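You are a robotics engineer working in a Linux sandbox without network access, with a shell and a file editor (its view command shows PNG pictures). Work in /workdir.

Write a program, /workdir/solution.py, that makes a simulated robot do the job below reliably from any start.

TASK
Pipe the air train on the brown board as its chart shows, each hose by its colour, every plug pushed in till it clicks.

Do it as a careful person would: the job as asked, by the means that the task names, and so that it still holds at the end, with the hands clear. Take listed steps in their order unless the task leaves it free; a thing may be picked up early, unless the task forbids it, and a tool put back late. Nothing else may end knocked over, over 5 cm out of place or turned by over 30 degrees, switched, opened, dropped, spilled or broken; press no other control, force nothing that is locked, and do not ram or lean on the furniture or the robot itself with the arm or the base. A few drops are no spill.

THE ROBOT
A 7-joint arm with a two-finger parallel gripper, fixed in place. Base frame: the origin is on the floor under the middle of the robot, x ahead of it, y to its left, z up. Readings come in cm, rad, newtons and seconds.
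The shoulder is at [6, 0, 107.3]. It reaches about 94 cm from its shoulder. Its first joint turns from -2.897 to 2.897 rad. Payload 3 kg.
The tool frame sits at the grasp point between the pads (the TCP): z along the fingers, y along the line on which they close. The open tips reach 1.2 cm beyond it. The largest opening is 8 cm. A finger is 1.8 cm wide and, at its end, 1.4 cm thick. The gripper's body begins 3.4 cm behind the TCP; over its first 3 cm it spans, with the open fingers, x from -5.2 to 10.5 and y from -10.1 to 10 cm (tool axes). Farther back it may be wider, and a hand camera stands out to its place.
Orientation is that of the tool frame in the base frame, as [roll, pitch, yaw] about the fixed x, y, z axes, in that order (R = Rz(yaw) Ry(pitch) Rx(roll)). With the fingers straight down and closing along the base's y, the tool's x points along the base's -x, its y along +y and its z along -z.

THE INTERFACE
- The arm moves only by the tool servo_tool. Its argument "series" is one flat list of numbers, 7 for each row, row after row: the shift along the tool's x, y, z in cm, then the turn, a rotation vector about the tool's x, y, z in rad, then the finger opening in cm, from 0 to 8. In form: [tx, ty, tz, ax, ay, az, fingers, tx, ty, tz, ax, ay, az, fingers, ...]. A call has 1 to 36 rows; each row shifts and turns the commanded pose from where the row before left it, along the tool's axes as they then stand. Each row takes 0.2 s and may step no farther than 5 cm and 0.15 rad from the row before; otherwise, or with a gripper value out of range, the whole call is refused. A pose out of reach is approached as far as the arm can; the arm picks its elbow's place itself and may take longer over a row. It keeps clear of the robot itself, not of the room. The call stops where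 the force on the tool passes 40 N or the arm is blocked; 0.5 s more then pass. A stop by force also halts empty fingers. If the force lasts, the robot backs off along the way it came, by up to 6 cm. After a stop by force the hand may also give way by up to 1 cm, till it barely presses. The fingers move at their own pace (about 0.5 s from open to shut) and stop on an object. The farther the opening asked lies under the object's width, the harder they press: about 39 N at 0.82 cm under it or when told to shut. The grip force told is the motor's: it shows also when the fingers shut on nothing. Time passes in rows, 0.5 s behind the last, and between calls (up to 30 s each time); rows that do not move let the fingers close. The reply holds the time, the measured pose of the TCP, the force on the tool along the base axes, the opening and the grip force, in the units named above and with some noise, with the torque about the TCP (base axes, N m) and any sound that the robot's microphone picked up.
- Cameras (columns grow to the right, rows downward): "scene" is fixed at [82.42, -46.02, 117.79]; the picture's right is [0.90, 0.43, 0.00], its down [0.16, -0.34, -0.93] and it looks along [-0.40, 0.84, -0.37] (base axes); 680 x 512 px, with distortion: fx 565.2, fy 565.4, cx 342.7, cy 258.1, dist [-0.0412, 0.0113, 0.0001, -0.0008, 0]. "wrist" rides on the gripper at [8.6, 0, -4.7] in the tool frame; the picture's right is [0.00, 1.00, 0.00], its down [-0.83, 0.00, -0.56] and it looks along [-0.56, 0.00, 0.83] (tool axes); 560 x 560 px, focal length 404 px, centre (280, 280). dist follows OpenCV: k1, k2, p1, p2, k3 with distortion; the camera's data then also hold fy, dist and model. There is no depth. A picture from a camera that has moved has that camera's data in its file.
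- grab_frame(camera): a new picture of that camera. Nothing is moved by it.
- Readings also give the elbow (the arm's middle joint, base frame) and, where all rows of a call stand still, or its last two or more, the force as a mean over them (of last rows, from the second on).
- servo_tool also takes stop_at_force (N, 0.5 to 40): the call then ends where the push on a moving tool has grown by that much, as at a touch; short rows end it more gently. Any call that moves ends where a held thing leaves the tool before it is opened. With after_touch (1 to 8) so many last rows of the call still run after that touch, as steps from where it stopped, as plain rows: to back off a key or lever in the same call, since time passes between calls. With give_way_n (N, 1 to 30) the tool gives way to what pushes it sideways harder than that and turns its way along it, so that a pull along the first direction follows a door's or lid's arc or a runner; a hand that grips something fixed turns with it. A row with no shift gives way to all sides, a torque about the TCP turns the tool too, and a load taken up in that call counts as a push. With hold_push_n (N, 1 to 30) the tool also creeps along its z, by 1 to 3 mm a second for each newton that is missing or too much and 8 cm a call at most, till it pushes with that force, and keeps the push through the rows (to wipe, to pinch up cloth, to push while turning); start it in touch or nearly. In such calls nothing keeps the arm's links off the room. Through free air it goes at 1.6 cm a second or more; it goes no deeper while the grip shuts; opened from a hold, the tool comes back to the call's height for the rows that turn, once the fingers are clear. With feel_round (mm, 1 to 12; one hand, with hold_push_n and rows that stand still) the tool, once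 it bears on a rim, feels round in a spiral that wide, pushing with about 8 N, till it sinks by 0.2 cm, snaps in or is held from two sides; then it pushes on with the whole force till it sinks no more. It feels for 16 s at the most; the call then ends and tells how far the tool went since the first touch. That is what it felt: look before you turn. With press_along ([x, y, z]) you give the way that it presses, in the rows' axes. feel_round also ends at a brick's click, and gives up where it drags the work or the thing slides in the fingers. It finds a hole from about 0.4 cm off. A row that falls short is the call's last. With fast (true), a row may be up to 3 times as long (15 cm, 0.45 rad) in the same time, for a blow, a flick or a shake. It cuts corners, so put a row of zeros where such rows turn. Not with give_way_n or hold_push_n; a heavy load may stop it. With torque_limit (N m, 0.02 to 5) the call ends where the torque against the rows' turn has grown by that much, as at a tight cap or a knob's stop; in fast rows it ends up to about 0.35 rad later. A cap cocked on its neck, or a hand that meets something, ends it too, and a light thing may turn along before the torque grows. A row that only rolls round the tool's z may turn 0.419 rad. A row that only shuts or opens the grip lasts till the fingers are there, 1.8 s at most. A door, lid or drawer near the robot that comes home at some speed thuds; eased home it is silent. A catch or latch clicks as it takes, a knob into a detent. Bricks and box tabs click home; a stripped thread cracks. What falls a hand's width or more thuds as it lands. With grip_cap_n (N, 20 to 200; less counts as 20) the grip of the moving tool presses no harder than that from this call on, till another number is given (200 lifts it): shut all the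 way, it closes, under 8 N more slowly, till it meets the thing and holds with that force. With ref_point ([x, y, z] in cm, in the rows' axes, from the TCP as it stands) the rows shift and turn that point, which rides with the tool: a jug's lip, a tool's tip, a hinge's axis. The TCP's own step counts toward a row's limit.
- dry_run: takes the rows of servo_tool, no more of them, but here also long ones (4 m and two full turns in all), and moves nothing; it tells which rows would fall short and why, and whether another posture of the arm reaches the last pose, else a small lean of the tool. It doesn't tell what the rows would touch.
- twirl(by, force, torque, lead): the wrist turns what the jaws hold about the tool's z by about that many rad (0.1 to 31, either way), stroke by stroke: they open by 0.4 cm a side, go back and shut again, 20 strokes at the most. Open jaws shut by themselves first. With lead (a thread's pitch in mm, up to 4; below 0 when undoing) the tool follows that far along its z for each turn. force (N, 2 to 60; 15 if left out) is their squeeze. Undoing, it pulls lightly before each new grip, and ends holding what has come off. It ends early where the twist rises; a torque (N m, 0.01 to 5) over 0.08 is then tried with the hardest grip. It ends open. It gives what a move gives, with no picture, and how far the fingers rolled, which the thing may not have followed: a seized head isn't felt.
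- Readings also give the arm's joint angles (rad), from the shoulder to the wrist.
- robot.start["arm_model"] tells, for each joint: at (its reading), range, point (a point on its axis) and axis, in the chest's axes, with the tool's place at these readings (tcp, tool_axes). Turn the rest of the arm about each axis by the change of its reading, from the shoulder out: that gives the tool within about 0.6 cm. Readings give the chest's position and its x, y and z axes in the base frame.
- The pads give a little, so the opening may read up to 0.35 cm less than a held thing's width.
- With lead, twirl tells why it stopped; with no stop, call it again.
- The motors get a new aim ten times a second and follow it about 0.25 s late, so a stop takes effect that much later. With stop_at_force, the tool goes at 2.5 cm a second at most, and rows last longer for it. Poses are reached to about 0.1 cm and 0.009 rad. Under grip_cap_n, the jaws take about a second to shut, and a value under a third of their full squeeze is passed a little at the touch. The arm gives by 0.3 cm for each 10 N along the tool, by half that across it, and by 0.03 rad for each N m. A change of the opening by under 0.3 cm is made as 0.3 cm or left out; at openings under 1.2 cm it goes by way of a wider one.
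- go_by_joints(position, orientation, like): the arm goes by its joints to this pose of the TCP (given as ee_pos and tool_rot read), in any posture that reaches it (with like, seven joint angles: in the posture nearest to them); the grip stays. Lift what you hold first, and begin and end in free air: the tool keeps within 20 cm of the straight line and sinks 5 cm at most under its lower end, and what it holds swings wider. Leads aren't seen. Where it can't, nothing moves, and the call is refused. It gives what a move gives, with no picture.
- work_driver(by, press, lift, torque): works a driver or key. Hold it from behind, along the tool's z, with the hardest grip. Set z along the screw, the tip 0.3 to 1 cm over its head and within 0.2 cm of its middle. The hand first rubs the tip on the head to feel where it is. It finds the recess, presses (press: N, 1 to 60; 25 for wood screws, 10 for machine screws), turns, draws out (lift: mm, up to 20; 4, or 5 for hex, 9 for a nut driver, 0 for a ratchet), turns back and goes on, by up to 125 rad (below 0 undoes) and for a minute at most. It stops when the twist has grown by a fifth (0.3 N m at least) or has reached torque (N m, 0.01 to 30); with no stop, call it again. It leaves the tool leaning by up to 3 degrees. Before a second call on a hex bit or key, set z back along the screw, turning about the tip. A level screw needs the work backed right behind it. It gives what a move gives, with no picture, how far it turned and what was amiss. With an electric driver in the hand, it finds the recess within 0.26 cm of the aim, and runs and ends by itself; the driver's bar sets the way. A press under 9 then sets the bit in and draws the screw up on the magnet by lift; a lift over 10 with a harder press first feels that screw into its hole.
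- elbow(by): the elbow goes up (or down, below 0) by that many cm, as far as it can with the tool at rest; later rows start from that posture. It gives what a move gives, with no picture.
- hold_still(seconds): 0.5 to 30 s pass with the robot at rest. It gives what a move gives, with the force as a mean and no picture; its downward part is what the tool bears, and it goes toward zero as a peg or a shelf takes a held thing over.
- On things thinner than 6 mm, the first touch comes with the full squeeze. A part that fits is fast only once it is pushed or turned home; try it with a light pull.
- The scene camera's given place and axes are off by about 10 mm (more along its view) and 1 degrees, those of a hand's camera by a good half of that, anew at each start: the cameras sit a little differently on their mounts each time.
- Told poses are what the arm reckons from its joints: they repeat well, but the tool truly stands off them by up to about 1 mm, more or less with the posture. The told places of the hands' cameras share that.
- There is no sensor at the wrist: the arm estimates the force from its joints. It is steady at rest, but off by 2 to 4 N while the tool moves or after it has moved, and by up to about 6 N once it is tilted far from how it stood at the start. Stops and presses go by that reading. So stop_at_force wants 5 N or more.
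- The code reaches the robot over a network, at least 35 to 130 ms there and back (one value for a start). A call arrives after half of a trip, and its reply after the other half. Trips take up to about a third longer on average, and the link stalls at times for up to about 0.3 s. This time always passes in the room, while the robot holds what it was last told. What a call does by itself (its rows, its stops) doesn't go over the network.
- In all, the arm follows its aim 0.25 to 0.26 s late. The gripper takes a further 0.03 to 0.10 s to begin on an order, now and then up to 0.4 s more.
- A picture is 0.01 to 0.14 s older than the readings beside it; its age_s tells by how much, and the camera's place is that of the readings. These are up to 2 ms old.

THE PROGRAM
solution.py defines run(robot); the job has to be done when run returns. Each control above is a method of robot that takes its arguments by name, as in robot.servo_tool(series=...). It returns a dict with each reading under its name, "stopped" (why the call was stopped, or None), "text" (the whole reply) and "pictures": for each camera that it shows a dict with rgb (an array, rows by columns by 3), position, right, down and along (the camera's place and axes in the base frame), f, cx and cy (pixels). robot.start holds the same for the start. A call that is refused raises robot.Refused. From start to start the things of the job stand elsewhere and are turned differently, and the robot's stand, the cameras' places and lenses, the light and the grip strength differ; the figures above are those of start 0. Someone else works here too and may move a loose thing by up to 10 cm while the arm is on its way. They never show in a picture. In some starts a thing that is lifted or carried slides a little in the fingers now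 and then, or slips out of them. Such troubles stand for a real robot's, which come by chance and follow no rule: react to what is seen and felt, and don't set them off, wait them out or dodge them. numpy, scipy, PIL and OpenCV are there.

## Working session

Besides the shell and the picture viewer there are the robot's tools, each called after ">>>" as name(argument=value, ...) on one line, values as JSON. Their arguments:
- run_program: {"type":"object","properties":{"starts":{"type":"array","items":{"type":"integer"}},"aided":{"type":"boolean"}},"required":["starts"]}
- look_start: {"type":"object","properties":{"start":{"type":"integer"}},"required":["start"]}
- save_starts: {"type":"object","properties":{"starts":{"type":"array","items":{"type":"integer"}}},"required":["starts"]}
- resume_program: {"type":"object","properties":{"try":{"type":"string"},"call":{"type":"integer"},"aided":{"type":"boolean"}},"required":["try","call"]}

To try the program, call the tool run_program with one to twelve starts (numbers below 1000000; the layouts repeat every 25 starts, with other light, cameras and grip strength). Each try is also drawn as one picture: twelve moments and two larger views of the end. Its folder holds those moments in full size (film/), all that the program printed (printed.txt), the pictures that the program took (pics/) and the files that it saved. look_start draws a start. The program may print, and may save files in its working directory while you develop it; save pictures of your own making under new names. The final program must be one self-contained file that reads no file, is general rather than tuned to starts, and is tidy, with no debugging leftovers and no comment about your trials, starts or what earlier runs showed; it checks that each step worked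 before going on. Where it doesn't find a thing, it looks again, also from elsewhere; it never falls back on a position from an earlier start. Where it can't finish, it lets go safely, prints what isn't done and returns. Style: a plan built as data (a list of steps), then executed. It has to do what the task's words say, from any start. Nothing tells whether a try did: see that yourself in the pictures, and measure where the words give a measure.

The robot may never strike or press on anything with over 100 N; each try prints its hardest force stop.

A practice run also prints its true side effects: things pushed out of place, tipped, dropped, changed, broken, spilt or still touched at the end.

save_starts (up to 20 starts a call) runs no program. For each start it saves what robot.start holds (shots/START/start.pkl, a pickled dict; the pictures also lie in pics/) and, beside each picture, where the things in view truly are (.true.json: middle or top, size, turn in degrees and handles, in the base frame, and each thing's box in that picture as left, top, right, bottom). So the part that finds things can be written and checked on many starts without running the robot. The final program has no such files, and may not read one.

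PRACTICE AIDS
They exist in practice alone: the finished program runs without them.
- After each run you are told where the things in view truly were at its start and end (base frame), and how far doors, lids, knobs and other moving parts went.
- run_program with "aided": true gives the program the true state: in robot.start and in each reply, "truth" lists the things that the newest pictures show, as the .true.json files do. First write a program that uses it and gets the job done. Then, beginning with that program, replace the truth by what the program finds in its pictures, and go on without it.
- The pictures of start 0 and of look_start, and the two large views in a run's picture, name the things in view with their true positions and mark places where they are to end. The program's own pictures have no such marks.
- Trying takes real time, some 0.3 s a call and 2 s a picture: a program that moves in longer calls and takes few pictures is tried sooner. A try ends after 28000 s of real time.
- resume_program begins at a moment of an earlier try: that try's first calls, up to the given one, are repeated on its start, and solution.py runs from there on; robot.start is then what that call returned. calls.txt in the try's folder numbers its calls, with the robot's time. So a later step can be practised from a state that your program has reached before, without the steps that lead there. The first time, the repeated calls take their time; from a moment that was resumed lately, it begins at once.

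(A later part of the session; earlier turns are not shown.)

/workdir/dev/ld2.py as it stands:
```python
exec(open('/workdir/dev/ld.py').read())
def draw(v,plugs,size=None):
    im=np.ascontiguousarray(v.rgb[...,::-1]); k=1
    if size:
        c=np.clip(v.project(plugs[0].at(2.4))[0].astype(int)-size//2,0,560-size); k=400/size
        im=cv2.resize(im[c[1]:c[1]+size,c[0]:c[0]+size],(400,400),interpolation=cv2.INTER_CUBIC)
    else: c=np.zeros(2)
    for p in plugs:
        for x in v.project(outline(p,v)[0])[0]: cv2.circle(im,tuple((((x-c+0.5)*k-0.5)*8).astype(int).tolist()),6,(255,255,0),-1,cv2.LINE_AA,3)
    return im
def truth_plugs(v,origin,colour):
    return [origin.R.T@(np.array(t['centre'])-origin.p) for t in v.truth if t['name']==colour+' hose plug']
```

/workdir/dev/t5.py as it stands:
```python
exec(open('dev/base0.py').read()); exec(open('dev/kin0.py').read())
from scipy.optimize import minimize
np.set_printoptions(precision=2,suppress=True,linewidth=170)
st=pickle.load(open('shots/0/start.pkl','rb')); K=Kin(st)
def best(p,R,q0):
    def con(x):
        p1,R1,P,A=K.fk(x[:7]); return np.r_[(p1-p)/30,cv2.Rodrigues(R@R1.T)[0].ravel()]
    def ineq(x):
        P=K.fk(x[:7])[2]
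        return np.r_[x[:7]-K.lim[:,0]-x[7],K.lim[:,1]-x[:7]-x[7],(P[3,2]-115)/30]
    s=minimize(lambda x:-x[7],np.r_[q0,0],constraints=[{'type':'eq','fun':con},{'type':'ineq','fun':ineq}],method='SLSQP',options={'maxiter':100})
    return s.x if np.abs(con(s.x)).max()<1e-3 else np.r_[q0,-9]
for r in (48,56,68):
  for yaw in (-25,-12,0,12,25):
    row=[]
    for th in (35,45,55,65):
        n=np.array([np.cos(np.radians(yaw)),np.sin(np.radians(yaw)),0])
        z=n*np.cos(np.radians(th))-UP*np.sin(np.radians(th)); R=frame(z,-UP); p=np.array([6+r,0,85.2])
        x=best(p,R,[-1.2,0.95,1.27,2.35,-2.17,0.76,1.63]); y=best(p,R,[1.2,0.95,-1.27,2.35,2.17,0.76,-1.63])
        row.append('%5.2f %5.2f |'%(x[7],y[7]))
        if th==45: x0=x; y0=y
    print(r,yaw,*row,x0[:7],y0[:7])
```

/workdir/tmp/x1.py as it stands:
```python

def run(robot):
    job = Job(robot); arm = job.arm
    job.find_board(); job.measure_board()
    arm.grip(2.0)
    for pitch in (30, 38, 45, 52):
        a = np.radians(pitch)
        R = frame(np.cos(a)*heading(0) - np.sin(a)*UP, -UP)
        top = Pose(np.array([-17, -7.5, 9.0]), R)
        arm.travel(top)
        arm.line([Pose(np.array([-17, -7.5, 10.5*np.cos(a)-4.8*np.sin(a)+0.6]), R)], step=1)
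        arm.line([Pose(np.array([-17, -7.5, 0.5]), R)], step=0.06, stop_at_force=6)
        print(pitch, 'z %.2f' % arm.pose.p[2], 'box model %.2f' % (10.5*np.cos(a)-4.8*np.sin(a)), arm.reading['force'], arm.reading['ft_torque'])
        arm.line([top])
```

```bash
cd /workdir; cat dev/src/i_choose.py dev/src/j_work.py
```

```text
# ---------------------------------------------------------------- choosing how to take and where to put

# A place to take a hose by, and how far along the hose it is from the plug that is wanted.
Handle = namedtuple("Handle", "point axis radius arc")
SLIDE_HEIGHT = 4.0
# Where a held plug's tip waits, from its socket.
WAITING = np.array([0.0, -8.5, 2.5])


class Planner(Watcher):
    def placements(self, colour, held, side):
        """Sockets and headings for the held plug that leave the hand room, each with a cost, the best first."""
        free, obstacles, options = self.free_sockets(colour), self.obstacles(), []
        hand = np.vstack([PALM, finger_points(2.0)])
        hoses = np.vstack([PUMP_OUTLET + [[-1, 0, 3], [-3, 0, 4]], *(line for other, line in self.arm.arches.items() if other != colour)])
        for socket, yaw in product(free, np.radians(np.arange(-80, 81, 10))):
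            pose = upright(held, yaw, seat(socket).tip)
            brushed = gap((hoses - pose.p) @ pose.R, [*PALM_BOXES, WRIST_BOX]) < HOSE_RADIUS
            cost = abs(yaw) + 0.06 * brushed.sum() + 40 * max(0.0, 0.25 - gap(placed(hand, *pose), obstacles).min())
            if len(free) == 2:
                cost += hanging_cost(socket, free[1 - free.index(socket)], yaw, side)
            options.append((cost, socket, yaw))
        return sorted(options)

    def placement(self, colour, held, side):
        """The best of them that the arm reaches with ease: its cost, socket and heading."""
        best = (99.0, None, 0.0)
        for cost, socket, yaw in self.placements(colour, held, side):
            if cost >= best[0]:
                break
            ease = min(max(map(self.arm.kinematics.margin, self.arm.postures(upright(held, yaw, tip))), default=-99)
                       for tip in (seat(socket).tip, SOCKETS[socket] + WAITING))
            best = min(best, (cost + 10 * max(0.0, 0.4 - ease), socket, yaw))
        return best

    def onward_costs(self, colour):
        """For each loose end, how much worse it is to seat it first than the other one."""
        if self.anchor(colour) is not None:
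            return [0.0] * len(self.ends[colour])
        costs = {side: self.placement(colour, HELD, side)[0] for side in (-1, 1)}
        return [costs[end.side] - min(costs.values()) if end.plug else 0.0 for end in self.ends[colour]]

    def choose_grasp(self, colour, leeway):
        """The best slanted grasp on a loose plug: its end, the skew of the jaws and the grasp; or None."""
        obstacles, balls, options = self.obstacles(), balls_of(sum(self.ends.values(), [])), []
        for end, onward in zip(self.ends[colour], self.onward_costs(colour)):
            if not end.plug or onward > leeway:
                continue
            around = apart_from(balls, end.plug.at(2.4), end.plug.axis)
            for (way, cost), skew, slant, opening in product(
                    ways_onto(end.plug.axis), (0, 8, -8, 16, -16), (45, 49, 40, 54, 35), (3.4, 2.4)):
                cost += onward + abs(skew) / 6 + abs(slant - 45) / 6 + 0.6 * (opening < 3)
                if opening > 2.2 + 0.03 * abs(skew):
                    options.append((cost, end, around, way, skew, np.radians(slant), opening))
        best = None
        for cost, end, around, way, skew, slant, opening in sorted(options, key=lambda option: option[0]):
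            if best and cost > best[0]:
                break
            grasp = plug_grasp(skewed(end.plug, way, skew), way, slant, opening)
            if not self.arm.kinematics.may_reach(grasp.pose) or (room := grasp.room(obstacles)) < 0.25:
                continue
            clutter, pushes = grasp.clutter(around), grasp.pushes(end.line[:12])
            cost += 4 * clutter + 6 * pushes + 3 * max(0.0, 0.9 - room)
            if clutter < 0.5 and pushes < 0.6 and (not best or cost < best[0]) and self.reaches(grasp):
                best = cost, end, skew, grasp
        return best and best[1:]

    def reaches(self, grasp):
        return bool(self.arm.postures(grasp.pose) and self.arm.postures(grasp.before))

    def suits(self, plug):
        """Whether a plug that lay about so could be grasped slantwise, with some leeway."""
        level = Plug(np.r_[plug.tip[:2], 0.72], unit(plug.axis * [1, 1, 0]))
        grasps = [plug_grasp(skewed(level, UP, skew), -UP) for skew in (0, -20, 20)]
        return (all(self.arm.kinematics.may_reach(grasp.before, 3.5) for grasp in grasps)
                and grasps[0].room(SOLIDS[:-1]) > 1.4 and all(self.arm.postures(grasp.pose) for grasp in grasps))

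    def handles(self, colour, wanted):
        """Places to take the hose by, each with a cost."""
        loose, flat, out = self.anchor(colour) is None, lies_flat(self.ends[colour]), []
        for end in self.ends[colour]:
            if end.plug:
                arc = -2 if end is wanted else HOSE_LENGTH + 2
                out.append((3.0 * (not flat) + 4.0 * (arc > 0), Handle(end.plug.at(2.7), end.plug.axis, 0.72, arc)))
        first = 0 if wanted.plug or not loose else max(0, HOSE_LENGTH - len(wanted.line)) // 2
        for k in range(2, min(len(wanted.line) - 2, HOSE_LENGTH if loose else 13)):
            point, axis, arc = wanted.line[k], unit(wanted.line[k - 1] - wanted.line[k + 1]), first + k
            if point[2] < 1.0:
                point, axis = np.r_[point[:2], HOSE_RADIUS], unit(axis * [1, 1, 0])
            near_plug, near_middle = 1.5 + arc / 4 + 3 * (loose and not flat), 2 + abs(arc - HOSE_LENGTH / 2) / 2
            out.append((min(near_plug, near_middle, 6), Handle(point, axis, HOSE_RADIUS, arc)))
        return [(cost, handle) for cost, handle in out if handle.point[2] > 0]

    def handle_grasps(self, colour, wanted, tried):
        """Grasps on the hose or a plug by which it can be moved, the best first."""
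        obstacles, balls, queue = self.obstacles(), balls_of(sum(self.ends.values(), [])), []
        for (cost, handle), skew, slant, camera in product(
                self.handles(colour, wanted), (0, 20, -20), np.radians([0, 25, -25, 48, -48]), (1, -1)):
            cost += abs(slant) * 2 + abs(skew) / 12 + 2 * sum(np.linalg.norm(handle.point - x) < 2.5 for x in tried)
            way = ways_onto(handle.axis)[0][0]
            depth = 1.2 * np.cos(slant) + 0.9 * abs(np.sin(slant)) - min(0.8, handle.point[2] - 0.06)
            queue.append((cost, len(queue), False, handle, (turn(way * np.radians(skew)) @ handle.axis, way, slant, depth,
                                                           2 * handle.radius + 1.3 + 0.03 * abs(skew), camera)))
        heapq.heapify(queue)
        while queue:
            cost, rank, checked, handle, grasp = heapq.heappop(queue)
            if checked:
                if self.reaches(grasp):
                    yield handle, grasp
                continue
            grasp = grasp_at(handle.point, *grasp)
            if self.arm.kinematics.may_reach(grasp.before) and grasp.room(obstacles) > 0.5:
                cost += 5 * grasp.clutter(apart_from(balls, handle.point, handle.axis))
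                heapq.heappush(queue, (cost, rank, True, handle, grasp))

    def level_moves(self, colour, points, heavy, pivot):
        """Turns about pivot and shifts that leave the points on free table, the heavy ones well inside its edge."""
        rest = balls_of(sum((ends for other, ends in self.ends.items() if other != colour), []))
        rest = cKDTree(np.vstack([rest[:, :2], [999, 999]]))
        shifts, anchor, options = lattice((-45, 45, -33, 15, 0, 0), 1.5), self.anchor(colour), []
        for angle in np.radians(np.arange(-180, 180, 12)):
            moved = (pivot + shifts[:, None] + (points - pivot) @ turn(UP * angle).T) * [1, 1, 0]
            inland = np.min([moved[..., 0] - TABLE_TOP[0], TABLE_TOP[1] - moved[..., 0], moved[..., 1] - TABLE_TOP[2]], 0)
            fine = (gap(moved, [BOARD, CHART_STAND]).min(1) > 1.0) & (inland > 0.5 + 3.0 * heavy).all(1)
            if anchor is not None:
                fine &= np.abs(np.linalg.norm(pivot + shifts - anchor, axis=1) - 19) < 6
            crowding = np.maximum(0, 3.5 - rest.query(moved[fine, :, :2], distance_upper_bound=4)[0]) * (1 + 3 * heavy)
            costs = np.linalg.norm(moved[fine] - points * [1, 1, 0], axis=2).mean(1) + 3 * abs(angle) + 8 * crowding.mean(1)
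            costs += 4 * np.maximum(0, 6 - inland[fine][:, heavy].min(1, initial=6)) / 2.5
            options += [(cost, angle, shift) for cost, shift in zip(costs, shifts[fine])]
        return [option[1:] for option in sorted(options, key=lambda option: option[0])]

    def ways_over_table(self, colour, wanted, handle, grasp):
        """For a hose that lies flat: key poses that slide it, or lift it and lay it down, where it suits."""
        ends = self.ends[colour]
        plugs = [end.plug.at(back) for end in ends if end.plug for back in (1.0, 3.0)]
        line = wanted.line[:HOSE_LENGTH if self.anchor(colour) is None else 8:3]
        points = np.vstack([*plugs, line])
        plug = wanted.plug or Plug(wanted.line[0], unit(wanted.line[0] - wanted.line[2]))
        for angle, shift in self.level_moves(colour, points, np.arange(len(points)) < len(plugs), handle.point):
            motion = sliding(handle.point, angle, shift)
            if np.linalg.norm(plug.moved(motion).tip - plug.tip) < 2.5 or not self.suits(plug.moved(motion)):
                continue
            goal = compose(motion, grasp.pose)
            if abs(handle.arc - HOSE_LENGTH / 2) < 10 and self.anchor(colour) is None:
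                trail = 0.6 * motion.R @ (wanted.line[[0, -1]].mean(0) - handle.point) * [1, 1, 0]
                height = (HOSE_LENGTH / 2 + abs(handle.arc - HOSE_LENGTH / 2) + 5) * UP
                yield [Pose(grasp.pose.p + height, grasp.pose.R), Pose(goal.p + trail + height, goal.R),
                       Pose(goal.p + 2 * UP, goal.R), goal]
                continue
            motions = [sliding(handle.point, angle * share, shift * share) for share in np.linspace(0, 1, 5)]
            if min(gap(placed(points * [1, 1, 0], *x), BOARD).min() for x in motions[2:]) > -0.1:
                yield [Pose(x.p + SLIDE_HEIGHT * UP, x.R) for x in (compose(x, grasp.pose) for x in motions)] + [goal]

    def ways_to_table(self, colour, handle, grasp):
        """For a loose hose that lies draped: key poses that lift it off and lay it down on a wide free place."""
        height = HOSE_LENGTH / 2 + abs(handle.arc - HOSE_LENGTH / 2) + 5
        disc = np.array([handle.point + radius * heading(yaw) for radius in (5, 11) for yaw in np.arange(8) * np.pi / 4])
        moves = [shift for angle, shift in self.level_moves(colour, disc, np.ones(16, bool), handle.point) if abs(angle) < 0.01]
        top = Pose(np.r_[grasp.pose.p[:2], height + 11], grasp.pose.R)
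        for shift, yaw in product(moves[:40:4], np.arange(4) * np.pi / 2):
            goal = Pose(np.r_[(handle.point + shift)[:2], 2.0], frame(-UP, heading(yaw)))
            yield [top, Pose(goal.p + (height + 9) * UP, goal.R), Pose(goal.p + 3 * UP, goal.R), goal]

    def ways_to_front(self, colour, wanted, handle, grasp):
        """For a hose that is fast at one end: key poses that bring its other plug to stand before the board."""
        anchor, (s, d, z) = self.anchor(colour), wanted.plug.tip if wanted.plug else (0, 9, 9)
        toward = np.sign(SOCKETS[self.free_sockets(colour)[0]][0] - anchor[0])
        length, offset = handle.arc + SLEEVE_END, grasp.pose.p - handle.point
        height = length + 12.5 if z > 6.5 or d > 1.7 else handle.point[2] + 2
        for aside in (4, 6.5, 1.5):
            goal = np.array([anchor[0] + toward * aside, -7.0, length + 0.3])
            keys = [np.r_[handle.point[:2], height], np.r_[handle.point[0], -9, height], goal + 2 * UP, goal]
            yield [Pose(key + offset, grasp.pose.R) for key in keys]

    def choose_move(self, colour, tried):
        """A handle, a grasp on it, and the key poses that take the hose to a better place."""
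        ends = self.ends[colour]
        distances = np.linalg.norm([end.line[0] - self.arm.kinematics.shoulder for end in ends], axis=1)
        wanted = ends[np.argmin(self.onward_costs(colour) + 0.05 * distances)]
        for handle, grasp in islice(self.handle_grasps(colour, wanted, tried), 8):
            if lies_flat(ends):
                ways = self.ways_over_table(colour, wanted, handle, grasp)
            elif self.anchor(colour) is None:
                ways = self.ways_to_table(colour, handle, grasp)
            else:
                ways = self.ways_to_front(colour, wanted, handle, grasp)
            for way in islice(ways, 25):
                if all(Grasp(pose, -UP, grasp.opening).room(SOLIDS) > 0.4 and self.arm.postures(pose) for pose in way[::-1]):
                    return handle, grasp, way
        raise Trouble(f"the hand can't bring the {colour} hose to a better place")


# ---------------------------------------------------------------- handling

# Tilts of a plug that sticks in its socket, in degrees: about the jaws' line and across it.
ROCKING = [(3, 0), (-3, 0), (0, 2.5), (0, -2.5), (6, 0), (-6, 0), (9, 0), (-9, 0)]


class Job(Planner):
    way_back = ()

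    def reach_for(self, grasp, onward):
        """Brings the open hand before a grasp, in the posture from which it best goes on through those poses."""
        arm = self.arm
        lasts = arm.postures(onward[-1])[:4]
        if not lasts:
            raise NoWay("the arm can't reach where the hose is to go")
        arm.grip(grasp.opening)
        postures = sorted(arm.postures(grasp.before), key=lambda q: arm.paths(q, [grasp.before, *onward], lasts)[0][1])
        for posture in postures:
            with suppress(NoWay):
                return arm.travel(grasp.before, postures=[posture])
        raise NoWay("the arm can't get to the hose")

    def close_on(self, grasp, least, most):
        arm = self.arm
        arm.line([Pose(grasp.pose.p - 1.5 * grasp.approach, grasp.pose.R)], stop_at_force=12)
        arm.line([grasp.pose], step=0.3, stop_at_force=12)
        if np.linalg.norm(arm.pose.p - grasp.pose.p) > 0.45:
            raise Trouble("the open hand stopped short of its grasp")
        arm.grip(0.0)
        if not least < arm.width < most:
            raise Trouble(f"the fingers closed to {arm.width:.2f} cm")

    def let_go(self, opening, way):
        """Opens the fingers and draws the hand back."""
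        self.arm.grip(opening)
        self.way_back = ()
        self.arm.line([Pose(self.arm.pose.p - 6 * way, self.arm.pose.R)], step=1.0)

    def move_hose(self, colour, tried):
        """Brings a hose whose plugs can't be grasped slantwise to a better place."""
        arm = self.arm
        handle, grasp, way = self.choose_move(colour, tried)
        tried.append(handle.point)
        self.reach_for(grasp, way[:-1])
        if misfit([arm.view()], colour, handle.point[None])[0] > 0.6:
            raise Trouble(f"the {colour} hose is no longer where it was")
        self.close_on(grasp, 0.25, 2 * handle.radius + 0.4)
        self.way_back = (way[0], grasp.pose)
        arm.travel(way[-2], [way[:-2]], hose=colour)
        arm.line([Pose(way[-1].p + 0.1 * UP, way[-1].R)], step=0.5, stop_at_force=10)
        self.ends[colour] = [end.moved(compose(way[-1], inverse(grasp.pose))) for end in self.ends[colour]]
        self.let_go(grasp.opening, unit(way[-1].R[:, 2] - UP * (way[-1].p[2] < 3)))

    def carry_ways(self, grasp, plug, goal):
        """Lists of key poses that take a grasped plug upright and toward the goal, ever farther from the units."""
        hangs = plug.axis[2] < -0.7
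        first = Pose(grasp.pose.p + (1.7 * UP if hangs else -4 * grasp.way), grasp.pose.R)
        facing = grasp.way if hangs else -plug.axis
        R = upright(plug.moved(inverse(grasp.pose)), np.arctan2(-facing[0], facing[1]), UP).R
        s, d, z = first.p
        before_board = np.clip(s, BOARD[0] - 12, BOARD[1] + 12)
        for front, higher in [(-8.5, 0), (-11.5, 0), (-14.5, 0), (-14.5, 6), (-18, 0), (-18, 10)][1 - hangs:]:
            height = max(goal.p[2], z) + higher
            place = np.array([s, np.clip(d, min(front, -14.5), front) if s == before_board or d < front else d, height])
            yield [first, *[Pose(np.r_[place[:2], z], first.R)] * int(hangs), Pose(place, R),
                   *[Pose(np.array([before_board, front, height]), R)] * int(s != before_board),
                   Pose(np.array([goal.p[0], min(goal.p[1], front), height]), goal.R)]

    def in_hand(self, colour, view, expected):
        """The held plug in the tool's axes. Along the line of sight, only a large change is believed."""
        to_tool = inverse(view.tool)

        def prior(plug):
            plug = plug.moved(to_tool)
            return [plug.at(2.6)[1] / 0.4, *(plug.axis - expected.axis) / 0.03]

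        guess = expected.moved(view.tool)
        tips = guess.tip + np.outer(np.linspace(-1.5, 2.0, 36), guess.axis)
        guess = Plug(tips[likeness([view], colour, tips, np.tile(guess.axis, (36, 1))).argmax()], guess.axis)
        plug, _ = fit_plug([view], colour, guess, prior)
        held, ray = plug.moved(to_tool), unit(plug.tip - view.camera.p) @ view.tool.R
        if likeness([view], colour, *plug) < 0.55 or not 2.85 < held.tip @ held.axis < 4.5:
            raise Trouble(f"the {colour} plug doesn't sit right in the fingers")
        deeper = (held.tip - expected.tip) @ ray
        if abs(deeper) < 0.7:
            held = Plug(held.tip - deeper * ray, unit([expected.axis[0], held.axis[1] / 2, expected.axis[2]]))
        return held

    def side_seen(self, colour, view, held, expected):
        """On which side of the hand the hose's other plug hangs."""
        tip, right = held.moved(view.tool).tip, -view.tool.R[:, 1]
        scores = {}
        for side in (-1, 1):
            tips = tip + lattice((1.5, 8, -4.5, 4.5, -8.5, 0), 0.45) @ np.array([side * right, np.cross(UP, right), UP])
            axes = unit((tip - tips) * [0.025, 0.025, 0] - UP)
            best = likeness([view], colour, tips, axes).argmax()
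            scores[side] = likeness([view], colour, *best_near([view], colour, Plug(tips[best], axes[best]), 0.3))[0]
        return -expected if scores[-expected] > max(0.7, scores[expected] + 0.1) else expected

    def waiting_place(self, colour, held, side):
        """The socket for the held plug, the hand's heading there, and its pose before it."""
        _, socket, yaw = self.placement(colour, held, side)
        if not socket:
            raise Trouble(f"the arm can't reach a socket of the {colour} hose")
        return socket, yaw, upright(held, yaw, SOCKETS[socket] + WAITING)

    def take(self, colour):
        """Takes a loose plug and holds it upright before its socket. Returns how it is held, and where it goes."""
        arm, tried = self.arm, []
        views = self.locate(colour)
        while not (choice := self.choose_grasp(colour, 2.5 + 3 * len(tried))):
            if len(tried) == 3:
                raise Trouble(f"no plug of the {colour} hose can be grasped")
            self.move_hose(colour, tried)
            views = self.locate(colour)
        end, skew, grasp = choice
        side = end.side if self.anchor(colour) is None else 0
        plug = skewed(end.plug, grasp.way, skew)
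        held = plug.moved(inverse(grasp.pose))
        socket, yaw, goal = self.waiting_place(colour, held, side)
        self.reach_for(grasp, next(self.carry_ways(grasp, plug, goal)) + [goal])
        view = arm.view()
        if likeness([view], colour, *end.plug) < 0.55:
            raise Trouble(f"the {colour} plug is no longer where it was")
        plug = skewed(fit_plug(views + [view], colour, end.plug)[0], grasp.way, skew)
        grasp = plug_grasp(plug, grasp.way, np.arcsin(held.axis[2]), grasp.opening)
        self.close_on(grasp, 1.2, 1.7)
        held = self.in_hand(colour, arm.view(), plug.moved(inverse(arm.pose)))
        ways = list(self.carry_ways(grasp, plug, goal))
        self.way_back = (*ways[0][-2::-1], Pose(grasp.pose.p + 0.3 * UP, grasp.pose.R))
        arm.line(ways[0][:1], step=1.0)
        arm.travel(goal, [way[1:] for way in ways], load=[held.tip], hose=colour)
        view = arm.view()
        held = self.in_hand(colour, view, held)
        if side and self.side_seen(colour, view, held, side) != side:
            side = -side
            socket, yaw, goal = self.waiting_place(colour, held, side)
            arm.travel(goal, [[Pose(x.p - [0, out, 0], x.R) for x in (arm.pose, goal)] for out in (3, 7)], hose=colour)
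        return held, socket, yaw, side

    def push_home(self, colour, held, socket, yaw):
        """Brings the pin over the hole, finds it, and pushes till the plug clicks."""
        arm, face = self.arm, SOCKETS[socket]

        def depth():
            return face[2] - held.moved(arm.pose).tip[2]

        def press(rows, force, **options):
            arm.servo(rows, hold_push_n=force, press_along=(-UP @ arm.pose.R).tolist(), **options)
            if arm.width < 1.1:
                raise Trouble(f"the {colour} plug left the fingers")
            return arm.heard("snap")

        if not arm.line([upright(held, yaw, face + shift) for shift in ([0, -4, 1.5], [0, 0, 1.2])], step=1.0):
            raise Trouble(f"the way to {socket} was blocked ({arm.reading['stopped']})")
        held = self.in_hand(colour, arm.view(), held)
        for _ in range(2):
            arm.line([upright(held, yaw, face + 0.3 * UP)], step=0.5)
        arm.line([upright(held, yaw, face - 0.7 * UP)], step=0.12, stop_at_force=8)
        clicked = False
        for wide in (4, 9):
            if depth() < 0.25:
                clicked = press([np.zeros(6)] * 4, 12, feel_round=wide)
                arm.line([upright(held, yaw, held.moved(arm.pose).tip)])
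        if depth() < 0.25:
            raise Trouble(f"the pin doesn't find the hole of {socket}")
        clicked, tilt = clicked or press([np.zeros(6)] * 6, 24), np.zeros(3)
        for pitch, roll in ROCKING:
            if clicked:
                break
            rock = np.radians(pitch * np.array([0, 1, 0]) + roll * np.cross(held.axis, [0, 1, 0])) - tilt
            count, tilt = int(np.ceil(np.linalg.norm(rock) / 0.012)), tilt + rock
            clicked = press([np.r_[0, 0, 0, rock / count]] * count + [np.zeros(6)] * 2, 28, ref_point=held.at(0.6).tolist())
        if not clicked:
            raise Trouble(f"the {colour} plug doesn't click in {socket}")

    def plug_in(self, colour):
        """Takes one loose plug of the hose and seats it."""
        held, socket, yaw, side = self.take(colour)
        self.push_home(colour, held, socket, yaw)
        other = self.anchor(colour)
        self.seated.add(socket)
        self.ends[colour] = []
        self.hanging.pop(colour, None)
        if side:
            self.hanging[colour] = other = hanging_place(socket, yaw, side)
        self.arm.arches[colour] = arch(SOCKETS[socket] + 3.4 * UP, other + 3 * UP)
        self.let_go(2.1, heading(yaw) - 0.4 * UP)
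        print(f"{colour} plug clicked into {socket}")

    def pipe(self, colour):
        while self.free_sockets(colour):
            self.plug_in(colour)

    def inspect(self, colour):
        """Looks at the hose's plugs, and seats any that has come out."""
        self.pipe(colour)
        middle = np.mean([SOCKETS[socket] for socket in CHART[colour]], axis=0)
        self.confirm(colour, self.look_round(middle + 2 * UP, FROM_FRONT, 30))

    def recover(self):
        """After a trouble: puts back what the hand still holds, and clears the hand."""
        arm = self.arm
        if self.way_back and arm.width > 0.25:
            with suppress(Trouble):
                if arm.pose.p[2] > 9 and gap(arm.pose.p * [1, 1, 0], BOARD) < 0.1:
                    arm.line([Pose(arm.pose.p + shift, arm.pose.R) for shift in ([0, 0, 2.5], [0, -9, 3])], step=0.7)
                arm.travel(self.way_back[-2], [self.way_back[:-2]], hose="any")
                arm.line(self.way_back[-1:], step=0.7, stop_at_force=10)
        if arm.opening < 8:
            self.let_go(min(8.0, max(arm.opening, arm.width + 1.2)), arm.pose.R[:, 2])

    def park(self):
        self.arm.grip(8.0)
        self.arm.travel(Pose(np.array([18, -22, 34.0]), frame(-UP, -heading(0))))


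# ---------------------------------------------------------------- the plan

Step = namedtuple("Step", "name action arguments tries")


def execute(job, plan):
    """Runs the steps in order, each till it works or its tries are used up. Returns those that never worked."""
    failed = []
    for step in plan:
        for _ in range(step.tries):
            try:
                step.action(job, *step.arguments)
                break
            except Trouble as trouble:
                print(f"{step.name}: {trouble}")
                job.recover()
        else:
            failed.append(step)
    return failed


def run(robot):
    job = Job(robot)
    survey = [Step("find the board", Job.find_board, (), 2),
              Step("measure the board", Job.measure_board, (), 2),
              Step("find the hoses", Job.find_hoses, (), 2)]
    if not any(execute(job, [step]) for step in survey):
        order = job.order()
        execute(job, [*(Step(f"pipe the {colour} hose", Job.pipe, (colour,), 5) for colour in order),
                      *(Step(f"check the {colour} hose", Job.inspect, (colour,), 3) for colour in order),
                      Step("draw the hand clear", Job.park, (), 2)])
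    missing = [f"{colour} in {socket}" for colour in CHART for socket in job.free_sockets(colour)]
    print("not done: " + ", ".join(missing) if missing else "all nine plugs are in")
```

```bash
cd /workdir; cat dev/wrap.py; echo ------; cat dev/rp.py; echo ------; cat tmp/a5.py; echo -----; cat tmp/t5.py
```

```text
# ======== development wrapper (not part of the final program)
import pickle as _pk, time as _tm, traceback as _tb, builtins as _bi
np.set_printoptions(precision=2, suppress=True, linewidth=200)
_LOG = {'views': [], 'events': [], 'joints': []}
_OUT = open('dbg.txt', 'w')
_S = {}
def dbg(*a):
    _bi.print('[%4.0f #%d v%d]' % (_S['arm'].reading['clock'] if 'arm' in _S else 0, _S.get('n', 0), len(_LOG['views'])), *a, file=_OUT); _OUT.flush()
def print(*a):
    dbg('>>', *a); _S.setdefault('said', []).append(' '.join(map(str, a)))
class _Spy:
    def __init__(s, r): s._r = r; s.start = r.start; s.Refused = r.Refused
    def __getattr__(s, name):
        f = getattr(s._r, name)
        def g(**kw):
            q0 = _S.get('q')
            try: rep = f(**kw)
            except s.Refused as e:
                _LOG['joints'].append((q0, kw, None)); dbg('   refused', name, str(e)[:40], np.array(q0 or 0), np.array(kw.get('like', 0))); raise
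            _S['n'] = _S.get('n', 0) + 1; _S['q'] = rep.get('joint angles', q0)
            if name == 'go_by_joints':
                _LOG['joints'].append((q0, kw, _S['q']))
                if np.abs(np.array(_S['q']) - kw['like']).max() > 0.3: dbg('   other posture', np.array(kw['like']), np.array(_S['q']))
            if rep.get('truth'): _S['truth'] = rep['truth']
            h = [l for l in rep['text'].split('\n') if l.startswith('heard')]
            st = rep.get('stopped') or ''
            if (h and h != ['heard: snap']) or (st and 'sank and bears' not in st and not ('as much as was asked' in st and _S.get('ins'))): dbg('   !', name, h, st[:110], rep.get('force'), 'w', rep.get('opening'))
            return rep
        return g
def _wrap(cls, name, after, before=None):
    f = getattr(cls, name)
    def g(self, *a, **k):
        if before: before(self, a)
        t = _tm.process_time(); r = f(self, *a, **k); after(self, r, a, _tm.process_time() - t); return r
    setattr(cls, name, g)
def _tr(colour):
    o = _S['arm'].origin
    return [(o.R.T @ (np.array(t['centre']) - o.p)).round(1).tolist() for t in _S.get('truth', []) if t['name'] == colour + ' hose plug']
def _state(job): return dict(seated=set(job.seated), ends={c: [(e.plug and tuple(e.plug), e.line) for e in es] for c, es in job.ends.items()}, hanging=dict(job.hanging), arches=dict(job.arm.arches), under=set(job.under), origin=tuple(job.arm.origin), mount=tuple(job.arm.mount), offsets=[tuple(x) for x in job.arm.camera_offsets[-5:]], n=_S.get('n'), v=len(_LOG['views']), q=job.arm.joints, opening=job.arm.opening, reading={k: job.arm.reading[k] for k in ('ee_pos', 'tool_rot', 'joint angles', 'opening')})
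def _v(s, v, a, t):
    _S['arm'] = s; v.index = len(_LOG['views']); _LOG['views'].append(dict(camera=tuple(v.camera), tool=tuple(v.tool), opening=v.opening, origin=tuple(s.origin), truth=_S.get('truth'), f=v.focal))
_wrap(Arm, 'view', _v)
_wrap(Job, 'measure_board', lambda s, r, a, t: dbg('board', s.arm.origin.p, 'shoulder', s.arm.kinematics.shoulder, 'mount', s.arm.mount.p))
def _e(e): return (e.plug and (e.plug.at(2.4).round(1).tolist(), e.plug.axis.round(2).tolist()), len(e.line), e.side)
def _sg(s, r, a, t): _LOG['events'].append(('sight', a[0], [v.index for v in a[1]], a[2], _state(s)))
_wrap(Job, 'sight', _sg)
def _lo(s, r, a, t):
    _LOG['events'].append(('located', a[0], [v.index for v in r], _state(s)))
    es = s.ends[a[0]]; tr = _tr(a[0])
    err = [round(float(min([np.linalg.norm(e.plug.at(2.4) - x) for x in tr], default=-1)), 1) for e in es if e.plug]
    dbg('located', a[0], [v.index for v in r], *map(_e, es), 'err', err, *(['truth', tr] if len(err) < len(s.free_sockets(a[0])) or max(err) > 0.35 else []))
_wrap(Job, 'locate', _lo, lambda s, a: _LOG['events'].append(('locate', a[0], _state(s))))
_wrap(Job, 'find_hoses', lambda s, r, a, t: dbg('survey', {c: [(bool(e.plug), len(e.line)) for e in es] for c, es in s.ends.items()}, s.under))
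_wrap(Job, 'choose_grasp', lambda s, r, a, t: r and dbg(' grasp', r[0].plug.at(2.4), 'way', r[2].way, 'skew', r[1], 'slant %.0f' % np.degrees(np.arcsin(r[0].plug.axis @ r[2].pose.R[:, 2])), r[2].opening, 'room %.1f' % r[2].room(s.obstacles()), '%.0fs' % t))
_wrap(Job, 'choose_move', lambda s, r, a, t: dbg(' MOVE arc', r[0].arc, r[0].point, 'z', r[1].pose.R[:, 2], 'by', r[2][-1].p - r[1].pose.p, 'turn %.0f' % np.degrees(Rot.from_matrix(r[2][-1].R @ r[1].pose.R.T).as_rotvec()[2]), 'top %.0f' % max(x.p[2] for x in r[2]), '%.0fs' % t))
def _ih(s, r, a, t):
    _LOG['events'].append(('held', a[0], a[1].index, tuple(a[2]), tuple(r)))
    d = r.tip - a[2].tip
    if np.linalg.norm(d) > 0.2: dbg('   held', r.tip, 'change', d, 'th %.1f' % np.degrees(np.arctan2(r.axis[2], r.axis[0])), 'w', s.arm.width)
_wrap(Job, 'in_hand', _ih)
def _tk(s, r, a, t): _S['ins'] = r; _S['tips'] = []
_wrap(Job, 'take', _tk)
def _sv(s, r, a, t):
    if _S.get('ins') and s.opening == 0:
        held = Plug(*[e for e in _LOG['events'] if e[0] == 'held'][-1][4]); p = held.moved(s.pose); x = p.tip - SOCKETS[_S['ins'][1]]
        if x[2] < 0.15: _S['tips'].append(x)
    elif s.opening and _S.get('ins'):
        r = _S['ins']; T = _S['tips']; _S['ins'] = None
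        dbg('  into', r[1], 'yaw %.0f' % np.degrees(r[2]), 'side', r[3], 'depths', np.array([-x[2] for x in T]), 'off', T and np.array([T[-1] @ heading(r[2] - np.pi / 2), T[-1] @ heading(r[2])]))
_wrap(Arm, 'servo', _sv)
def _st(s, r, a, t):
    if r is not True and r is not np.True_ and (r is not None or len(s.seated) == 9): dbg('   stands?', a[0], a[1], r, [v.index for v in a[2]])
_wrap(Job, 'stands', _st)
_run = run
def run(robot):
    _LOG['start'] = {k: v for k, v in robot.start.items() if k not in ('pictures', 'truth')}
    try: _run(_Spy(robot))
    except Exception: dbg(_tb.format_exc()); _S.setdefault('said', []).append('CRASH ' + _tb.format_exc()[-300:])
    _pk.dump(_LOG, open('log.pkl', 'wb'))
    _bi.print(' | '.join(x for x in _S.get('said', []) if 'clicked into' not in x)[-300:])
------
# replay helper: R=Run('runs/016_start0'); R.view(k); job,seen=R.job(event_index)
exec(open('/workdir/dev/ld2.py').read())
import os
class FakeRobot:
    class Refused(Exception): pass
    def __init__(s,start): s.start=start
class Run:
    def __init__(s,d):
        if not d.startswith('/'): d='/workdir/runs/'+d.replace('runs/','')
        s.d=d; s.log=pickle.load(open(d+'/log.pkl','rb')); s.files=sorted([f for f in glob.glob(d+'/pics/*_wrist.png') if not os.path.basename(f).startswith('000')],key=lambda f:int(os.path.basename(f).split('_')[0]))
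        s.start=s.log.get('start') or pickle.load(open('/workdir/shots/%d/start.pkl'%(int(d.split('start')[1])%25),'rb'))
    def view(s,k):
        x=s.log['views'][k]; v=View(dict(rgb=cv2.imread(s.files[k])[...,::-1].copy(),f=x['f'],cx=280.,cy=280.),Pose(*x['camera']),Pose(*x['tool']),x['opening']); v.index=k; v.truth=x['truth']; v.origin=Pose(*x['origin']); return v
    def sights(s): return [e for e in s.log['events'] if e[0]=='sight']
    def mk(s,st):
        j=Job(FakeRobot(s.start)); j.arm.work_in(Pose(*st['origin'])); j.seated=set(st['seated']); j.hanging=dict(st['hanging']); j.arm.arches=dict(st['arches']); j.under=st['under']
        j.ends={c:[End(p and Plug(*p),l) for p,l in es] for c,es in st['ends'].items()}
        j.arm.mount=Pose(*st['mount']); j.arm.reading=dict(s.start,**st['reading']); j.arm.opening=st['opening']
        return j
    def located(s,v0):
        "job as after the locate whose first view is v0"
        e=[e for e in s.log['events'] if e[0]=='located' and e[2] and e[2][0]==v0][0]
        return s.mk(e[3]),e[1],[s.view(k) for k in e[2]]
    def sighted(s,v0):
        e=[e for e in s.sights() if e[2] and e[2][0]==v0][0]
        return s.mk(e[4]),e[1],[s.view(k) for k in e[2]],e[3]
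    def mont(s,ks,out='/workdir/tmp/m.png',cols=4,scale=0.6): mont([s.files[k] for k in ks],out,cols,scale)

class SimRobot:
    "kinematic stand-in: joints follow orders"
    class Refused(Exception): pass
    def __init__(s,start,q,verbose=True):
        s.start=start; s.k=Kinematics(start,SAME); s.q=np.array(q,float); s.w=8.; s.verbose=verbose; s.moves=[]
        p,R,_,_=s.k.forward(s.q); s.pose=Pose(p[0],R[0])
    def ik(s,pose):
        for _ in range(15):
            e,J=s.k._miss(s.q[None],pose.p,pose.R); w=np.array([1,1,1,30,30,30.]); e,J=e[0]*w,J[0]*w[:,None]
            s.q=np.clip(s.q-np.linalg.solve(J.T@J+np.eye(7),J.T@e),s.k.low,s.k.high)
        s.pose=pose
    def reply(s): return {'ee_pos':s.pose.p,'tool_rot':Rot.from_matrix(s.pose.R).as_euler('xyz'),'joint angles':s.q.copy(),'opening':s.w,'stopped':None,'text':''}
    def go_by_joints(s,position,orientation,like):
        s.moves.append((s.q.copy(),np.array(like)))
        s.q=np.array(like); s.ik(Pose(np.array(position),Rot.from_euler('xyz',orientation).as_matrix()))
        if s.verbose: print('   go',s.q.round(2),np.round(position,1))
        return s.reply()
    def servo_tool(s,series,**k):
        for r in np.reshape(series,(-1,7)): s.ik(compose(s.pose,Pose(r[:3],turn(r[3:6])))); s.w=max(r[6],1.38)
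        return s.reply()
    def hold_still(s,seconds): return s.reply()
def simulate(j,start,verbose=True):
    j.arm.robot=SimRobot(start,j.arm.joints,verbose); j.arm.reading=j.arm.robot.reply(); return j.arm.robot
------
exec(open('/workdir/dev/rp.py').read())
np.set_printoptions(precision=1,suppress=True,linewidth=200)
L=pickle.load(open('/workdir/tmp/layouts.pkl','rb'))
def rest(end,other):
    steps=np.vstack([-end.plug.axis,np.diff(end.line,axis=0),other.plug.axis if other else np.diff(end.line,axis=0)[-1]])
    a=np.unwrap(np.arctan2(steps[:,1],steps[:,0])); return a[0]-a   # + = turns left seen from above along the hose = partner on hand's right?
def hang(a0,B,W,roll=0):
    # angles from up, positive toward hand's right
    a0=a0[1:]; n=len(a0); ln=np.r_[np.ones(n-1),2.4]; m=np.r_[np.ones(n-1),W]; beyond=np.cumsum(m[::-1])[::-1]-np.r_[np.full(n-1,.5),0]
    a=a0+roll
    for _ in range(150):
        M=np.cumsum((beyond*ln*np.sin(a))[::-1])[::-1]
        a=a+0.3*(a0+roll+np.cumsum(M)/B-a)
    x=np.cumsum(ln*np.sin(a))+2.4*np.sin(roll); z=np.cumsum(ln*np.cos(a))+2.4*np.cos(roll)
    return x[-1],z[-1],np.degrees(a[-1]-np.pi*np.sign(a[-1])),x[np.argmax(z)],z.max()
def ends(k,c): return [End(p and Plug(*p),l) for p,l in L[k][1][c]]
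data=[]
for k,c,i,obs in [(0,'red',-1,(-5.9,-5.5,14)),(3,'red',-1,(-6,-6.4,15)),(0,'yellow',-1,(-5.9,-6.3,15)),(3,'yellow',-1,(-6,-5.4,15)),(2,'red',1,(5.7,-7.2,-12)),(5,'red',1,(5.5,-6.8,-12)),(2,'yellow',-1,(-5.8,-6.1,15)),(3,'blue',1,(6.2,-6.6,-11)),(5,'green',1,(5.3,-6.3,-12)),(2,'green',-1,(1.5,-2.9,-21)),(0,'green',1,(6,-6.8,-15))]:
    E=ends(k,c); e=[x for x in E if x.side==i][0]; o=[x for x in E if x is not e][0]; data.append((k,c,rest(e,o),obs))
def res(x): return np.concatenate([(np.array(hang(a,x[0]*1000,x[1])[:3])-obs)*[1,1,0.1] for _,_,a,obs in data[:9]])
f=least_squares(res,[5,10]); print(f.x); B,W=f.x[0]*1000,f.x[1]
for k,c,a,obs in data: print(k,c,np.array(hang(a,B,W)),obs)
for r in (-25,-45,30): print(r,np.array(hang(data[9][2],B,W,np.radians(r))))
for k in sorted(L):
    for c in ('red','yellow','green','blue'):
        E=ends(k,c)
        if c!="red": print(k,c,*[(e.side,len(e.line),np.array(hang(rest(e,([x for x in E if x is not e]+[None])[0]),B,W)[:3])) for e in E if e.plug])
-----
exec(open('/workdir/dev/rp.py').read())
L=pickle.load(open('/workdir/tmp/layouts.pkl','rb'))
def G(r): return 'skew %d way %s slant %.0f open %.1f'%(r[1],r[2].way,np.degrees(np.arcsin(r[0].plug.axis @ r[2].pose.R[:, 2])),r[2].opening)
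for k,(o,H) in L.items():
    j=Job(FakeRobot(pickle.load(open('/workdir/shots/%d/start.pkl'%k,'rb')))); j.arm.work_in(Pose(*o))
    j.ends={c:[End(p and Plug(*p),l) for p,l in es] if c!='black' else [] for c,es in H.items()}
    print('start',k,j.arm.kinematics.shoulder)
    for c in ['red','yellow','green','blue']:
        t=time.time(); r=j.choose_grasp(c,2.5); t1=time.time()-t
        P=' '.join('%+d:%.1f %s %.0f'%(s,x[0],x[1],np.degrees(x[2])) for s in (1,-1) for x in [j.placement(c,HELD,s)])
        if r: print('  ',c,P,'| grasp side',r[0].side,G(r),'%.1fs'%t1)
        else:
            try:
                t=time.time(); r=j.choose_move(c,[]); print('  ',c,P,'| MOVE arc', r[0].arc, r[0].point[:2], 'by', (r[2][-1].p - r[1].pose.p)[:2], 'turn %.0f' % np.degrees(Rot.from_matrix(r[2][-1].R @ r[1].pose.R.T).as_rotvec()[2]),'%.1f+%.1fs'%(t1,time.time()-t))
            except Trouble as e: print('  ',c,P,e,time.time()-t)
        j.seated|=set(CHART[c]); j.ends[c]=[]; j.arm.arches[c]=arch(*[SOCKETS[x]+3.4*UP for x in CHART[c]])
```

```bash
cd /workdir; echo ------; cat dev/x1.py; echo ------; cat dev/resume.py; echo; ls runs runs/020_start0 | head -60
```

```text
------
def tell(job,colour,tag,cam='scene'):
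    arm=job.arm; r=arm.robot.grab_frame(camera=cam); o=arm.origin
    T=[t for t in r.get('truth',[]) if t['name'].startswith(colour)]
    P=[(o.R.T@(np.array(t['centre'])-o.p),t.get('tilt')) for t in T if t['name'].endswith('plug')]
    h=HELD.moved(arm.pose); c=h.at(2.4); y=arm.pose.R[:,1]; right=unit(-y*[1,1,0]); fw=np.cross(UP,right); B=np.array([right,fw,UP])
    out=[((B@(p-c)).round(1).tolist(),t) for p,t in P if np.linalg.norm(p-c)>1.0]
    hose=[[(B@(o.R.T@(np.array(x)-o.p)-c)).round(0).astype(int).tolist() for x in [t['centre']]+t['corners']] for t in T if 'corners' in t and not t['name'].endswith('plug')]
    dbg(tag,'at',c.round(0),'pitch %.0f'%np.degrees(np.arcsin(-h.axis[2])),'partner',out,'hose',hose)
def run(robot):
    job=resumed(robot); arm=job.arm; colour='green'
    views=job.locate(colour); end,skew,grasp=job.choose_grasp(colour,2.5)
    plug=skewed(end.plug,grasp.way,skew); held=plug.moved(inverse(grasp.pose))
    socket,yaw,goal=job.waiting_place(colour,held,end.side)
    job.reach_for(grasp,next(job.carry_ways(grasp,plug,goal))+[goal])
    job.close_on(grasp,1.2,1.7)
    ways=list(job.carry_ways(grasp,plug,goal)); arm.line(ways[0][:1],step=1.0)
    go=arm.robot.go_by_joints
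    class W:
        def __init__(s,r): s.r=r; s.Refused=r.Refused; s.start=r.start
        def __getattr__(s,n): return getattr(s.r,n)
        def go_by_joints(s,**k):
            rep=s.r.go_by_joints(**k); arm.reading=rep; tell(job,colour,'go'); return rep
    arm.robot=W(arm.robot)
    arm.travel(goal,[w[1:] for w in ways],load=[held.tip],hose=colour)
    arm.robot=arm.robot.r
    arm.view(); tell(job,colour,'wait','wrist')
    arm.robot.hold_still(seconds=5); tell(job,colour,'5s','wrist')
    base=Pose(goal.p+[0,-3,6],goal.R); arm.line([base]); tell(job,colour,'high')
    fw=heading(yaw); right=np.cross(fw,UP)
    for name,w in [('left25',-fw*0.44),('left45',-fw*0.8),('fwd35',-right*0.6),('right30',fw*0.5),('left45',-fw*0.8)]:
        ok=arm.line([Pose(base.p,turn(w)@base.R)]); tell(job,colour,name+str(ok))
        arm.line([base]); tell(job,colour,' back')
------
# usage: python dev/resume.py RUN V0 [experiment.py]  -> solution.py that resumes at the 'locate' whose first view is V0
import sys,pickle,base64,glob
run,v0=sys.argv[1],int(sys.argv[2])
log=pickle.load(open('/workdir/runs/%s/log.pkl'%run,'rb'))
ev=[e for e in log['events'] if e[0]=='locate' and e[2]['v']==v0][0]
st=ev[2]
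src=''.join(open(f).read() for f in sorted(glob.glob('/workdir/dev/src/[a-z]_*.py')))
stub='''
import pickle as _p, base64 as _b
_ST=_p.loads(_b.b64decode(%r))
def resumed(robot):
    st=_ST; j=Job(robot); j.arm.work_in(Pose(*st['origin'])); j.seated=set(st['seated']); j.hanging=dict(st['hanging']); j.arm.arches=dict(st['arches']); j.under=st['under']
    j.ends={c:[End(p and Plug(*p),l) for p,l in es] for c,es in st['ends'].items()}
    j.arm.mount=Pose(*st['mount']); j.arm.opening=st['opening']; j.arm.camera_offsets=[Pose(*x) for x in st['offsets']]; _S['arm']=j.arm
    return j
def run(robot):
    job=resumed(robot); order=job.order()
    execute(job,[*(Step(f"pipe the {c} hose",Job.pipe,(c,),5) for c in order),*(Step(f"check the {c} hose",Job.inspect,(c,),3) for c in order),Step("park",Job.park,(),2)])
    print('left',[s for c in CHART for s in job.free_sockets(c)])
'''%base64.b64encode(pickle.dumps(st))
exp=open(sys.argv[3]).read() if len(sys.argv)>3 else ''
open('/workdir/solution.py','w').write(src+stub+exp+open('/workdir/dev/wrap.py').read())
print('resume try',run,'call',st['n'],'colour',ev[1])

runs:
002_start1
004_start0
005_start0
006_start0
007_start0
008_start0
008_start1
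008_start2
008_start3
009_start10
009_start12
009_start13
009_start14
009_start4
009_start6
009_start8
010_start0
011_start0
012_start0
013_start0
014_start0
015_start0
016_start0
017_start0
018_start0
018_start2
018_start3
019_start2
020_start0
020_start2
020_start3
020_start5
021_start2

runs/020_start0:
calls.txt
dbg.txt
film
film.png
log.pkl
pics
printed.txt
solution.py
```

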